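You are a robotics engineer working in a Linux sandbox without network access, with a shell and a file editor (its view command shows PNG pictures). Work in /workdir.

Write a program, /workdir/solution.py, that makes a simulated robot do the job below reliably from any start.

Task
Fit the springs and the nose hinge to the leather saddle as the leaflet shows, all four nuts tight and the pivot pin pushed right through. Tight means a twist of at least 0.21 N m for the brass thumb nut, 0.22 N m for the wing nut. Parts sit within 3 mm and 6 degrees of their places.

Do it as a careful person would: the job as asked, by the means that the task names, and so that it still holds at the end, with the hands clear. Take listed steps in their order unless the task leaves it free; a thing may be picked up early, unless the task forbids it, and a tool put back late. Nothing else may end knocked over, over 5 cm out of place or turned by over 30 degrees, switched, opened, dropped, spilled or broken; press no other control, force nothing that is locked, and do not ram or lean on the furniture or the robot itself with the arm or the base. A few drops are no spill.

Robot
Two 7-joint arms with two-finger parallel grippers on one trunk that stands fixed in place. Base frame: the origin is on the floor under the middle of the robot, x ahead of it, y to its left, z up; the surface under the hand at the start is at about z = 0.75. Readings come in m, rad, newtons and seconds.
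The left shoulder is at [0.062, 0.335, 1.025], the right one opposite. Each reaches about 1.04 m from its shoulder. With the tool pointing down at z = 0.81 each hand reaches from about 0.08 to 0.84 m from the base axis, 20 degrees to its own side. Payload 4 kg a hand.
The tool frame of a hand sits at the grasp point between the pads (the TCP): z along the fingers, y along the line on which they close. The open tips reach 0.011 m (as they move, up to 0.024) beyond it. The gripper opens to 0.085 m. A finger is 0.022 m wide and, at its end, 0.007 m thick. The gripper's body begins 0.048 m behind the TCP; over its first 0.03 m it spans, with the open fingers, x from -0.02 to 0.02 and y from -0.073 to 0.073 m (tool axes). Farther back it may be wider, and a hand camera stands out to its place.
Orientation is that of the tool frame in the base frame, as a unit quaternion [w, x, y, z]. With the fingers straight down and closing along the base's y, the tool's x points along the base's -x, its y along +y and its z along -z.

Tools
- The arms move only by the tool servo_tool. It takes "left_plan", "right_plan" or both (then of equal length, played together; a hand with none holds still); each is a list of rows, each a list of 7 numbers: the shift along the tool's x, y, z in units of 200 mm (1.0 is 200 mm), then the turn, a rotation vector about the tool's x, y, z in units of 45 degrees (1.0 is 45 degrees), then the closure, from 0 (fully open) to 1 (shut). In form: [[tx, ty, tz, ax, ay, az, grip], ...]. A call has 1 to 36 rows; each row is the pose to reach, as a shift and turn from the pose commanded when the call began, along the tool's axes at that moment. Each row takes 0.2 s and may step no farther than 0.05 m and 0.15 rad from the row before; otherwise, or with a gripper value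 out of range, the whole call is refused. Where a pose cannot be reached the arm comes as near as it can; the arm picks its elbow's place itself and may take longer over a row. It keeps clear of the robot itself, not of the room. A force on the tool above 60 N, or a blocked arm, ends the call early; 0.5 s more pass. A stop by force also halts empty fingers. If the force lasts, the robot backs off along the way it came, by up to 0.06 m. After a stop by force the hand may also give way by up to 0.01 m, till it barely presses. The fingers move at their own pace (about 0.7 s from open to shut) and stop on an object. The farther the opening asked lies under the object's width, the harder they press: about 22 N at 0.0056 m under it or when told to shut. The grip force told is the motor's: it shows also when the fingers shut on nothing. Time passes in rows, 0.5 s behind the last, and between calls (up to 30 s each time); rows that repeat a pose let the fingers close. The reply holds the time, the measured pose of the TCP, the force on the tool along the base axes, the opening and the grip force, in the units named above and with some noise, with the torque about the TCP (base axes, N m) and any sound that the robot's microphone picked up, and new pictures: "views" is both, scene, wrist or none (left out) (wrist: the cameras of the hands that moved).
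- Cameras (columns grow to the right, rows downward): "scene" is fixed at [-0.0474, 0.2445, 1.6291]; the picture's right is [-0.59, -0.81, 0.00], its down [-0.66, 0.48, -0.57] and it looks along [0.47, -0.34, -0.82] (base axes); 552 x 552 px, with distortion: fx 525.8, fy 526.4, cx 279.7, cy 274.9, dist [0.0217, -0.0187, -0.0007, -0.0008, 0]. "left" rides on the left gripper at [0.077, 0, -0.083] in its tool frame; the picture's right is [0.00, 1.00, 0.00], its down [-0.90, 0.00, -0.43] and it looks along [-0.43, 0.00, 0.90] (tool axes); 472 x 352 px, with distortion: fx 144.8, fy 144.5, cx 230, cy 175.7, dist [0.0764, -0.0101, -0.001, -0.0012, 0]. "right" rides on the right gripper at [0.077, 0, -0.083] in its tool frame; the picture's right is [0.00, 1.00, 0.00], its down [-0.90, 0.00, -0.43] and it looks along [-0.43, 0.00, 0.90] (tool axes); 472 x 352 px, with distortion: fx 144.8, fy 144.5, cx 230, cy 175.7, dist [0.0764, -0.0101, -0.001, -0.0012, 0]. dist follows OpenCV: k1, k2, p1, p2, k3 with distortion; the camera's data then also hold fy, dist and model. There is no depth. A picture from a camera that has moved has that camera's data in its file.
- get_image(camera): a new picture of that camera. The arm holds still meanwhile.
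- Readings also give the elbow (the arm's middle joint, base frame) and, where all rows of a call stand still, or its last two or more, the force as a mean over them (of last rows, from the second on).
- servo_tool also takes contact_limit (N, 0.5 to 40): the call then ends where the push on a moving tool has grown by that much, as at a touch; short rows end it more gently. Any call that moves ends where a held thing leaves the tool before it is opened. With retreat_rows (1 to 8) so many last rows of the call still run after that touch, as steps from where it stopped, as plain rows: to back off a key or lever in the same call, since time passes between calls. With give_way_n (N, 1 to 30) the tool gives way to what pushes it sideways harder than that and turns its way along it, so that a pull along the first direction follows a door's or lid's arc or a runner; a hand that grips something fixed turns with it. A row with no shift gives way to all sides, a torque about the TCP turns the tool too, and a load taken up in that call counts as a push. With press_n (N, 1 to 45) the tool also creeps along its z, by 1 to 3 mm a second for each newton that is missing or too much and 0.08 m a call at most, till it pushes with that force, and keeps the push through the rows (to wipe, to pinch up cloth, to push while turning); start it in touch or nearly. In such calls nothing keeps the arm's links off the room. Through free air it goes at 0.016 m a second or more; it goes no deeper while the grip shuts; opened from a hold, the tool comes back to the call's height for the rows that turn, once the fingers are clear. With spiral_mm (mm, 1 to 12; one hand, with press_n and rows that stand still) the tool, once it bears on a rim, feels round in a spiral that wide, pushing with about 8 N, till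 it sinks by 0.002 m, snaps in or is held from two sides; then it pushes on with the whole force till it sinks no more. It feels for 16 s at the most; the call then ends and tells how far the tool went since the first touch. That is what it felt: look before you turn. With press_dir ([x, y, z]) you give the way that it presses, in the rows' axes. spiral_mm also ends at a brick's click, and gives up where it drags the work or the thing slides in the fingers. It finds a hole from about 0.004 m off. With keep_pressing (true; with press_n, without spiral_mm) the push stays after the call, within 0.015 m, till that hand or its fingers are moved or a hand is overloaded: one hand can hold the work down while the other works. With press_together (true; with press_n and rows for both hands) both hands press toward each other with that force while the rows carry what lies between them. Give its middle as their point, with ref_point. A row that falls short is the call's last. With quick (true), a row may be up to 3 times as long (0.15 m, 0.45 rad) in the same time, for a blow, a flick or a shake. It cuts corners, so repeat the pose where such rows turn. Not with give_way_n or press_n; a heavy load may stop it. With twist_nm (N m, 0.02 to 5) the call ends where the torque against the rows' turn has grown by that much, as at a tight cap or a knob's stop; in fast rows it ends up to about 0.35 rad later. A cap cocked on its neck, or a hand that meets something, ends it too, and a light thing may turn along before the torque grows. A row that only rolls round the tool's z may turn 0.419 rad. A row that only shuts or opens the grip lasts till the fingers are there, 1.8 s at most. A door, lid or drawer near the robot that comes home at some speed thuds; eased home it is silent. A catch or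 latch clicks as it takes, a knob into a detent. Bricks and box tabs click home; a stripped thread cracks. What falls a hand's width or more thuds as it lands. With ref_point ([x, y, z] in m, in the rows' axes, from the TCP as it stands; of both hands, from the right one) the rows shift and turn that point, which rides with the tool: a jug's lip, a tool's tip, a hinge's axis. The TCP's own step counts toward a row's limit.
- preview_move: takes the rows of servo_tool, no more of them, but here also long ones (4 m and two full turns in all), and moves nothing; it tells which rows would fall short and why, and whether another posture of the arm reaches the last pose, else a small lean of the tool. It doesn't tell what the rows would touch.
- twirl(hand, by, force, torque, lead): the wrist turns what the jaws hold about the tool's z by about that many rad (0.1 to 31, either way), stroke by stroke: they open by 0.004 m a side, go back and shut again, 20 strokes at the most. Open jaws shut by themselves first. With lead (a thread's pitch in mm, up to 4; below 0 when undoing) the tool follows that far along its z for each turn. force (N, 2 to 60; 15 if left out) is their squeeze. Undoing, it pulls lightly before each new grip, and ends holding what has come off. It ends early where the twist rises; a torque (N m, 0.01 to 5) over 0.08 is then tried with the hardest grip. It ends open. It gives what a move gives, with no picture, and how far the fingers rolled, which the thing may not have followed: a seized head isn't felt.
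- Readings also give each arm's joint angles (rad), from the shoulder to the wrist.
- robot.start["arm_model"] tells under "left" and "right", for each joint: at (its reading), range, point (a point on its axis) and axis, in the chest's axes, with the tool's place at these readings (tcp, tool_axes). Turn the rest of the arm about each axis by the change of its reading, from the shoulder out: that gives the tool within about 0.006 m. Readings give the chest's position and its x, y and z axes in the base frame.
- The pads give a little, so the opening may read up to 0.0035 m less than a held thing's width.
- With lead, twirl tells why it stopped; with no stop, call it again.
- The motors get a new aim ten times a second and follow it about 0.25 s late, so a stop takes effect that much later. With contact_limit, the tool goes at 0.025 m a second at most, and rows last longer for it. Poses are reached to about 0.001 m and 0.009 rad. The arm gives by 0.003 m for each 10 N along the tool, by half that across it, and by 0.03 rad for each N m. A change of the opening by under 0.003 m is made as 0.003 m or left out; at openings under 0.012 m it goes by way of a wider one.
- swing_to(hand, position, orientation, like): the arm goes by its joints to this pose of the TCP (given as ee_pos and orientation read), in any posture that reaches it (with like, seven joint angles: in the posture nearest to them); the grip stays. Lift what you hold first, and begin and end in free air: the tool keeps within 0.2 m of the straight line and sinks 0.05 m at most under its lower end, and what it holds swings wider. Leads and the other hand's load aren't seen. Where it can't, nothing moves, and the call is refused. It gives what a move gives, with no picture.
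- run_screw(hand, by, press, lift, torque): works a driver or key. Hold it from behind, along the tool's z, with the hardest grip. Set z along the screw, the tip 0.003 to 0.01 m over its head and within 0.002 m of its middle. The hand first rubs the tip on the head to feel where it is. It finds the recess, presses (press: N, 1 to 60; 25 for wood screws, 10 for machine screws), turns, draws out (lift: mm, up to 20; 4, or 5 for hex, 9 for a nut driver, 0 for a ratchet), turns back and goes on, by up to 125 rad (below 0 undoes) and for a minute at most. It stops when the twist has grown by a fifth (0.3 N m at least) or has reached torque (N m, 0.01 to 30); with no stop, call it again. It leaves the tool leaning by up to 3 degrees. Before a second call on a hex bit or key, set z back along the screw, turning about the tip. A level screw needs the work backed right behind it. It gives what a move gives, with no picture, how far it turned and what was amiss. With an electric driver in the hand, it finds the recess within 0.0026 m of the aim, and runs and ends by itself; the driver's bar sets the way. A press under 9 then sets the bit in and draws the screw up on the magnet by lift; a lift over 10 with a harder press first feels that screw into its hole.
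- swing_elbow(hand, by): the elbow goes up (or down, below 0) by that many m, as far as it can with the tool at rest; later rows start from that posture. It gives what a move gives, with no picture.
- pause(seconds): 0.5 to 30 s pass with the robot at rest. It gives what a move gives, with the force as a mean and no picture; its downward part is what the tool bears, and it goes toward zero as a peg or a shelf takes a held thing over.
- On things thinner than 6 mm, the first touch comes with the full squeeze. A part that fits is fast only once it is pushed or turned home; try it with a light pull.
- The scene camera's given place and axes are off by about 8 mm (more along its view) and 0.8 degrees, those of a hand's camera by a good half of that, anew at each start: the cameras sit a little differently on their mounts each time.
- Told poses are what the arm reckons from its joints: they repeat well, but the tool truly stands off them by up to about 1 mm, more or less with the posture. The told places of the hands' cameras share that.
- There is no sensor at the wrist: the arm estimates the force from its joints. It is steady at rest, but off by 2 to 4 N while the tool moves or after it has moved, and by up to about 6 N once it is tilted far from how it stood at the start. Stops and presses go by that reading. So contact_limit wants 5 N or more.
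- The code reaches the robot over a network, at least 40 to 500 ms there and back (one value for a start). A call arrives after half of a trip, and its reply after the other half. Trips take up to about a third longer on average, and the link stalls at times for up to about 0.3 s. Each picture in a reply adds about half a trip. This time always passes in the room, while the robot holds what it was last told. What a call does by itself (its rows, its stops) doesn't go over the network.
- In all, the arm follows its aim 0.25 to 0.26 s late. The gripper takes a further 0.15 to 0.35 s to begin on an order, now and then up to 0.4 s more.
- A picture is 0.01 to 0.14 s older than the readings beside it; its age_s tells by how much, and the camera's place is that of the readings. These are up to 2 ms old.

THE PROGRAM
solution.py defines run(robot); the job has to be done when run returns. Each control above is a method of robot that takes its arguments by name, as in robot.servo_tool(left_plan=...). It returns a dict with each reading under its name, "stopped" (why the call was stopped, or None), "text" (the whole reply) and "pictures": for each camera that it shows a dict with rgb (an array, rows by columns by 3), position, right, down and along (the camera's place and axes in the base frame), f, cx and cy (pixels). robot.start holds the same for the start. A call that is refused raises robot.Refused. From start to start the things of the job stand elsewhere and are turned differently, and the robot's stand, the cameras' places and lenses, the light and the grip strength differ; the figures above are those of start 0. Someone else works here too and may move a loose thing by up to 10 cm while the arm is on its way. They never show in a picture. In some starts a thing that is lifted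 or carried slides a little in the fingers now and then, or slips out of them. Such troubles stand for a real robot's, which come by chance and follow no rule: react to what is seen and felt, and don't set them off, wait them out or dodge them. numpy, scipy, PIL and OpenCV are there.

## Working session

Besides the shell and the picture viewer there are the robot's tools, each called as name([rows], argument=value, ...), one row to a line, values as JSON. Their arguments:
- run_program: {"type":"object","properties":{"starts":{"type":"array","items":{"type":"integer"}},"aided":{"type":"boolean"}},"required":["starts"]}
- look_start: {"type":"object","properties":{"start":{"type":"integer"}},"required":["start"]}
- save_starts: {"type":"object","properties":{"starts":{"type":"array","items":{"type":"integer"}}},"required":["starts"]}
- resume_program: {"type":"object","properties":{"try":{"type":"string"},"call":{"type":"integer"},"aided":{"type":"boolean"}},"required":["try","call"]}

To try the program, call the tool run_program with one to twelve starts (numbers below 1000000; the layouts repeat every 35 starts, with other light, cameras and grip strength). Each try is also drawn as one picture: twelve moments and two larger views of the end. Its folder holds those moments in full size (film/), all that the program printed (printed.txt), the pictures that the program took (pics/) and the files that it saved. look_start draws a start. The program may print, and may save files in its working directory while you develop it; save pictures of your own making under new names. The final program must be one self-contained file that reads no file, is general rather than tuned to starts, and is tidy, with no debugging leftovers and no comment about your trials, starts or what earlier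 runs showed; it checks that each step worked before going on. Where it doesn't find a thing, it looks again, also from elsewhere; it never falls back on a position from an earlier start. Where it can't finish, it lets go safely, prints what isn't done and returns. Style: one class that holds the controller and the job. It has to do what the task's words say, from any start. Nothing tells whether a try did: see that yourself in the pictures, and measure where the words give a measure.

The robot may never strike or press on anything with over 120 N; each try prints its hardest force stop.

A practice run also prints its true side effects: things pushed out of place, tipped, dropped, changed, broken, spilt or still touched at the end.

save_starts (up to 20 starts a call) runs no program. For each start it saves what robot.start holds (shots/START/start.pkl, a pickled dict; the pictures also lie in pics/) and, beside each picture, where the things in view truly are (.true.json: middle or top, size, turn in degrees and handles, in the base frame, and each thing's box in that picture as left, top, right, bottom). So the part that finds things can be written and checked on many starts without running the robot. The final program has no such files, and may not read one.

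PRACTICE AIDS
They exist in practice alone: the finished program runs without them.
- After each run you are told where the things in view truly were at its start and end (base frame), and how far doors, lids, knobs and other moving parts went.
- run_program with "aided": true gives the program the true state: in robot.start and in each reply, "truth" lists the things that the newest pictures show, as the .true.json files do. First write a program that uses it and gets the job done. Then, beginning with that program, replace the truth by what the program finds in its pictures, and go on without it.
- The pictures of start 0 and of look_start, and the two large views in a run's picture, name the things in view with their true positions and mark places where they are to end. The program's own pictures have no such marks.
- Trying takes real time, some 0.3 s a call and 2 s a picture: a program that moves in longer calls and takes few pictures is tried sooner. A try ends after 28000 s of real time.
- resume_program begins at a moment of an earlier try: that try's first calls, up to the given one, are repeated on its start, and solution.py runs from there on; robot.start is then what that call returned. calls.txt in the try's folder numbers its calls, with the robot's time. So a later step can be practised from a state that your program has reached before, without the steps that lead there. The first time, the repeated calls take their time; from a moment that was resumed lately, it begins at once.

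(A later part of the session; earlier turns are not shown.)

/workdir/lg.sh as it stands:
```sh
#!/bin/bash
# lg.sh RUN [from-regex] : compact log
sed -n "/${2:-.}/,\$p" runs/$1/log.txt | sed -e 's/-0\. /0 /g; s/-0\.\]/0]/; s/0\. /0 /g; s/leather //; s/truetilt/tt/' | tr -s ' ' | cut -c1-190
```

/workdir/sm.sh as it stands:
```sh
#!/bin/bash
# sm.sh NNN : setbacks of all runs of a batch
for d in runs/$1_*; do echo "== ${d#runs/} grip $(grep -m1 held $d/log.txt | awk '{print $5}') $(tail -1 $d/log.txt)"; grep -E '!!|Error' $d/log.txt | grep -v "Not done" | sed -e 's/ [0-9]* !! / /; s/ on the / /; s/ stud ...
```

```bash
cd /workdir; ./sm.sh 049 | cut -c1-130
```

```text
== 049_start110 grip 44.1 1728 4278 END real 4323
118 spacer rear nose: spacer slipped out of the fingers.
146 spacer rear nose: fingers did not close properly on the spacer.
663 spring left long: spring slipped out of the fingers.
673 spring left long: spring is nowhere near its last place.
1728 Giving up: spring left long could not be fitted.
== 049_start115 grip 36.8 926 2406 END real 3165
116 spacer rear nose: spacer seems to have moved.
926 All parts are fitted and all four nuts are tight.
== 049_start119 grip 30.5 1117 2786 END real 3138
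319 wing nut rear nose: wing nut slipped out of the fingers.
329 wing nut rear nose: wing nut is nowhere near its last place.
647 wing nut rear nose: wing nut is no longer where it was.
658 wing nut rear nose: wing nut is nowhere near its last place.
799 1976  SHOVE wing nut
799 wing nut rear nose: there is no way to take the wing nut.
808 wing nut rear nose: wing nut is no longer where it was.
817 wing nut rear nose: wing nut is nowhere near its last place.
964 wing nut rear nose: wing nut seems to have moved.
976 wing nut rear nose: wing nut is no longer where it was.
986 wing nut rear nose: wing nut is nowhere near its last place.
1117 Giving up: wing nut rear nose could not be fitted.
== 049_start123 grip 22.9 1143 2703 END real 4066
597 pivot pin through the clevis: pivot pin through the clevis does not go in.
1143 All parts are fitted and all four nuts are tight.
== 049_start127 grip 41.4 1086 2675 END real 3251
222 wing nut front nose: fingers did not close properly on the wing nut.
495 spring right long: spring slipped out of the fingers.
504 spring right long: spring is nowhere near its last place.
797 1805  SHOVE spring cup
797 spring cup left long: there is no way to take the spring cup.
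808 1848  SHOVE spring cup
808 spring cup left long: there is no way to take the spring cup.
820 1878  SHOVE spring cup
820 spring cup left long: there is no way to take the spring cup.
832 1915  SHOVE spring cup
832 spring cup left long: there is no way to take the spring cup.
844 1953  SHOVE spring cup
844 spring cup left long: there is no way to take the spring cup.
856 1991  SHOVE spring cup
856 spring cup left long: there is no way to take the spring cup.
868 2030  SHOVE spring cup
868 spring cup left long: there is no way to take the spring cup.
880 2072  SHOVE spring cup
880 spring cup left long: there is no way to take the spring cup.
892 2109  SHOVE spring cup
892 spring cup left long: there is no way to take the spring cup.
904 2148  SHOVE spring cup
904 spring cup left long: there is no way to take the spring cup.
916 2177  SHOVE spring cup
916 spring cup left long: there is no way to take the spring cup.
928 2206  SHOVE spring cup
928 spring cup left long: there is no way to take the spring cup.
940 2235  SHOVE spring cup
940 spring cup left long: there is no way to take the spring cup.
952 2264  SHOVE spring cup
952 spring cup left long: there is no way to take the spring cup.
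964 2302  SHOVE spring cup
964 spring cup left long: there is no way to take the spring cup.
976 2339  SHOVE spring cup
976 spring cup left long: there is no way to take the spring cup.
988 2368  SHOVE spring cup
988 spring cup left long: there is no way to take the spring cup.
1000 2399  SHOVE spring cup
1000 spring cup left long: there is no way to take the spring cup.
1012 2428  SHOVE spring cup
1012 spring cup left long: there is no way to take the spring cup.
1024 2466  SHOVE spring cup
1024 spring cup left long: there is no way to take the spring cup.
1036 2503  SHOVE spring cup
1036 spring cup left long: there is no way to take the spring cup.
1048 2542  SHOVE spring cup
1048 spring cup left long: there is no way to take the spring cup.
1060 2580  SHOVE spring cup
1060 spring cup left long: there is no way to take the spring cup.
1072 2621  SHOVE spring cup
1072 spring cup left long: there is no way to take the spring cup.
1084 2662  SHOVE spring cup
1084 spring cup left long: there is no way to take the spring cup.
1085 Giving up: spring cup left long could not be fitted.
== 049_start128 grip 41.9 1087 2375 END real 2894
210 wing nut front nose: wing nut slipped out of the fingers.
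359 wing nut rear nose: wing nut slipped out of the fingers.
370 wing nut rear nose: wing nut is nowhere near its last place.
1087 All parts are fitted and all four nuts are tight.
== 049_start134 grip 25.6 1084 2357 END real 3276
206 wing nut front nose: wing nut seems to have moved.
352 wing nut rear nose: wing nut seems to have moved.
394 wing nut rear nose: wing nut seems to have moved.
590 spring right long: spring slipped out of the fingers.
616 spring right long: spring seems to have moved.
989 thumb nut left long: thumb nut slipped out of the fingers.
1084 All parts are fitted and all four nuts are tight.
== 049_start135 grip 42.3 942 1945 END real 3010
582 spring left long: spring slipped out of the fingers.
942 All parts are fitted and all four nuts are tight.
== 049_start136 grip 35.3 853 1852 END real 2574
853 All parts are fitted and all four nuts are tight.
== 049_start137 grip 21.1 1166 3235 END real 4895
531 spring right long: spring slipped out of the fingers.
674 1560  SHOVE spring cup
674 spring cup left long: there is no way to take the spring cup.
686 1606  SHOVE spring cup
686 spring cup left long: there is no way to take the spring cup.
698 1680  SHOVE spring cup
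698 spring cup left long: there is no way to take the spring cup.
712 1756  SHOVE spring cup
712 spring cup left long: there is no way to take the spring cup.
725 1830  SHOVE spring cup
725 spring cup left long: there is no way to take the spring cup.
739 1905  SHOVE spring cup
739 spring cup left long: there is no way to take the spring cup.
751 1979  SHOVE spring cup
751 spring cup left long: there is no way to take the spring cup.
784 spring cup left long: spring cup seems to have moved.
811 2147  SHOVE spring cup
811 spring cup left long: there is no way to take the spring cup.
824 2223  SHOVE spring cup
824 spring cup left long: there is no way to take the spring cup.
836 2295  SHOVE spring cup
836 spring cup left long: there is no way to take the spring cup.
1166 All parts are fitted and all four nuts are tight.
== 049_start138 grip 37.1 1004 2574 END real 3250
529 spring right long: spring slipped out of the fingers.
539 spring right long: spring is nowhere near its last place.
668 spring cup right long: spring cup seems to have moved.
678 spring cup right long: spring cup is no longer where it was.
1004 All parts are fitted and all four nuts are tight.
== 049_start139 grip 35.5 1497 3823 END real 4446
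586 pivot block in the clevis: pivot block slipped out of the fingers.
878 spring left long: spring on the left long stud does not go in.
1010 spring cup left long: fingers did not close properly on the spring cup.
1024 2269  SHOVE spring cup
1024 spring cup left long: there is no way to take the spring cup.
1036 2332  SHOVE spring cup
1036 spring cup left long: there is no way to take the spring cup.
1056 spring cup left long: spring cup seems to have moved.
1077 spring cup left long: fingers did not close properly on the spring cup.
1091 2497  SHOVE spring cup
1091 spring cup left long: there is no way to take the spring cup.
1113 spring cup left long: fingers did not close properly on the spring cup.
1127 2590  SHOVE spring cup
1127 spring cup left long: there is no way to take the spring cup.
1139 2619  SHOVE spring cup
1139 spring cup left long: there is no way to take the spring cup.
1152 2686  SHOVE spring cup
1152 spring cup left long: there is no way to take the spring cup.
1164 2754  SHOVE spring cup
1164 spring cup left long: there is no way to take the spring cup.
1178 2821  SHOVE spring cup
1178 spring cup left long: there is no way to take the spring cup.
1191 2886  SHOVE spring cup
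1191 spring cup left long: there is no way to take the spring cup.
1204 2952  SHOVE spring cup
1204 spring cup left long: there is no way to take the spring cup.
1216 3015  SHOVE spring cup
1216 spring cup left long: there is no way to take the spring cup.
1230 3080  SHOVE spring cup
1230 spring cup left long: there is no way to take the spring cup.
1243 3138  SHOVE spring cup
1243 spring cup left long: there is no way to take the spring cup.
1256 3200  SHOVE spring cup
1256 spring cup left long: there is no way to take the spring cup.
1268 spring cup left long: spring cup is no longer where it was.
1278 spring cup left long: spring cup is nowhere near its last place.
1497 Giving up: spring cup left long could not be fitted.
```

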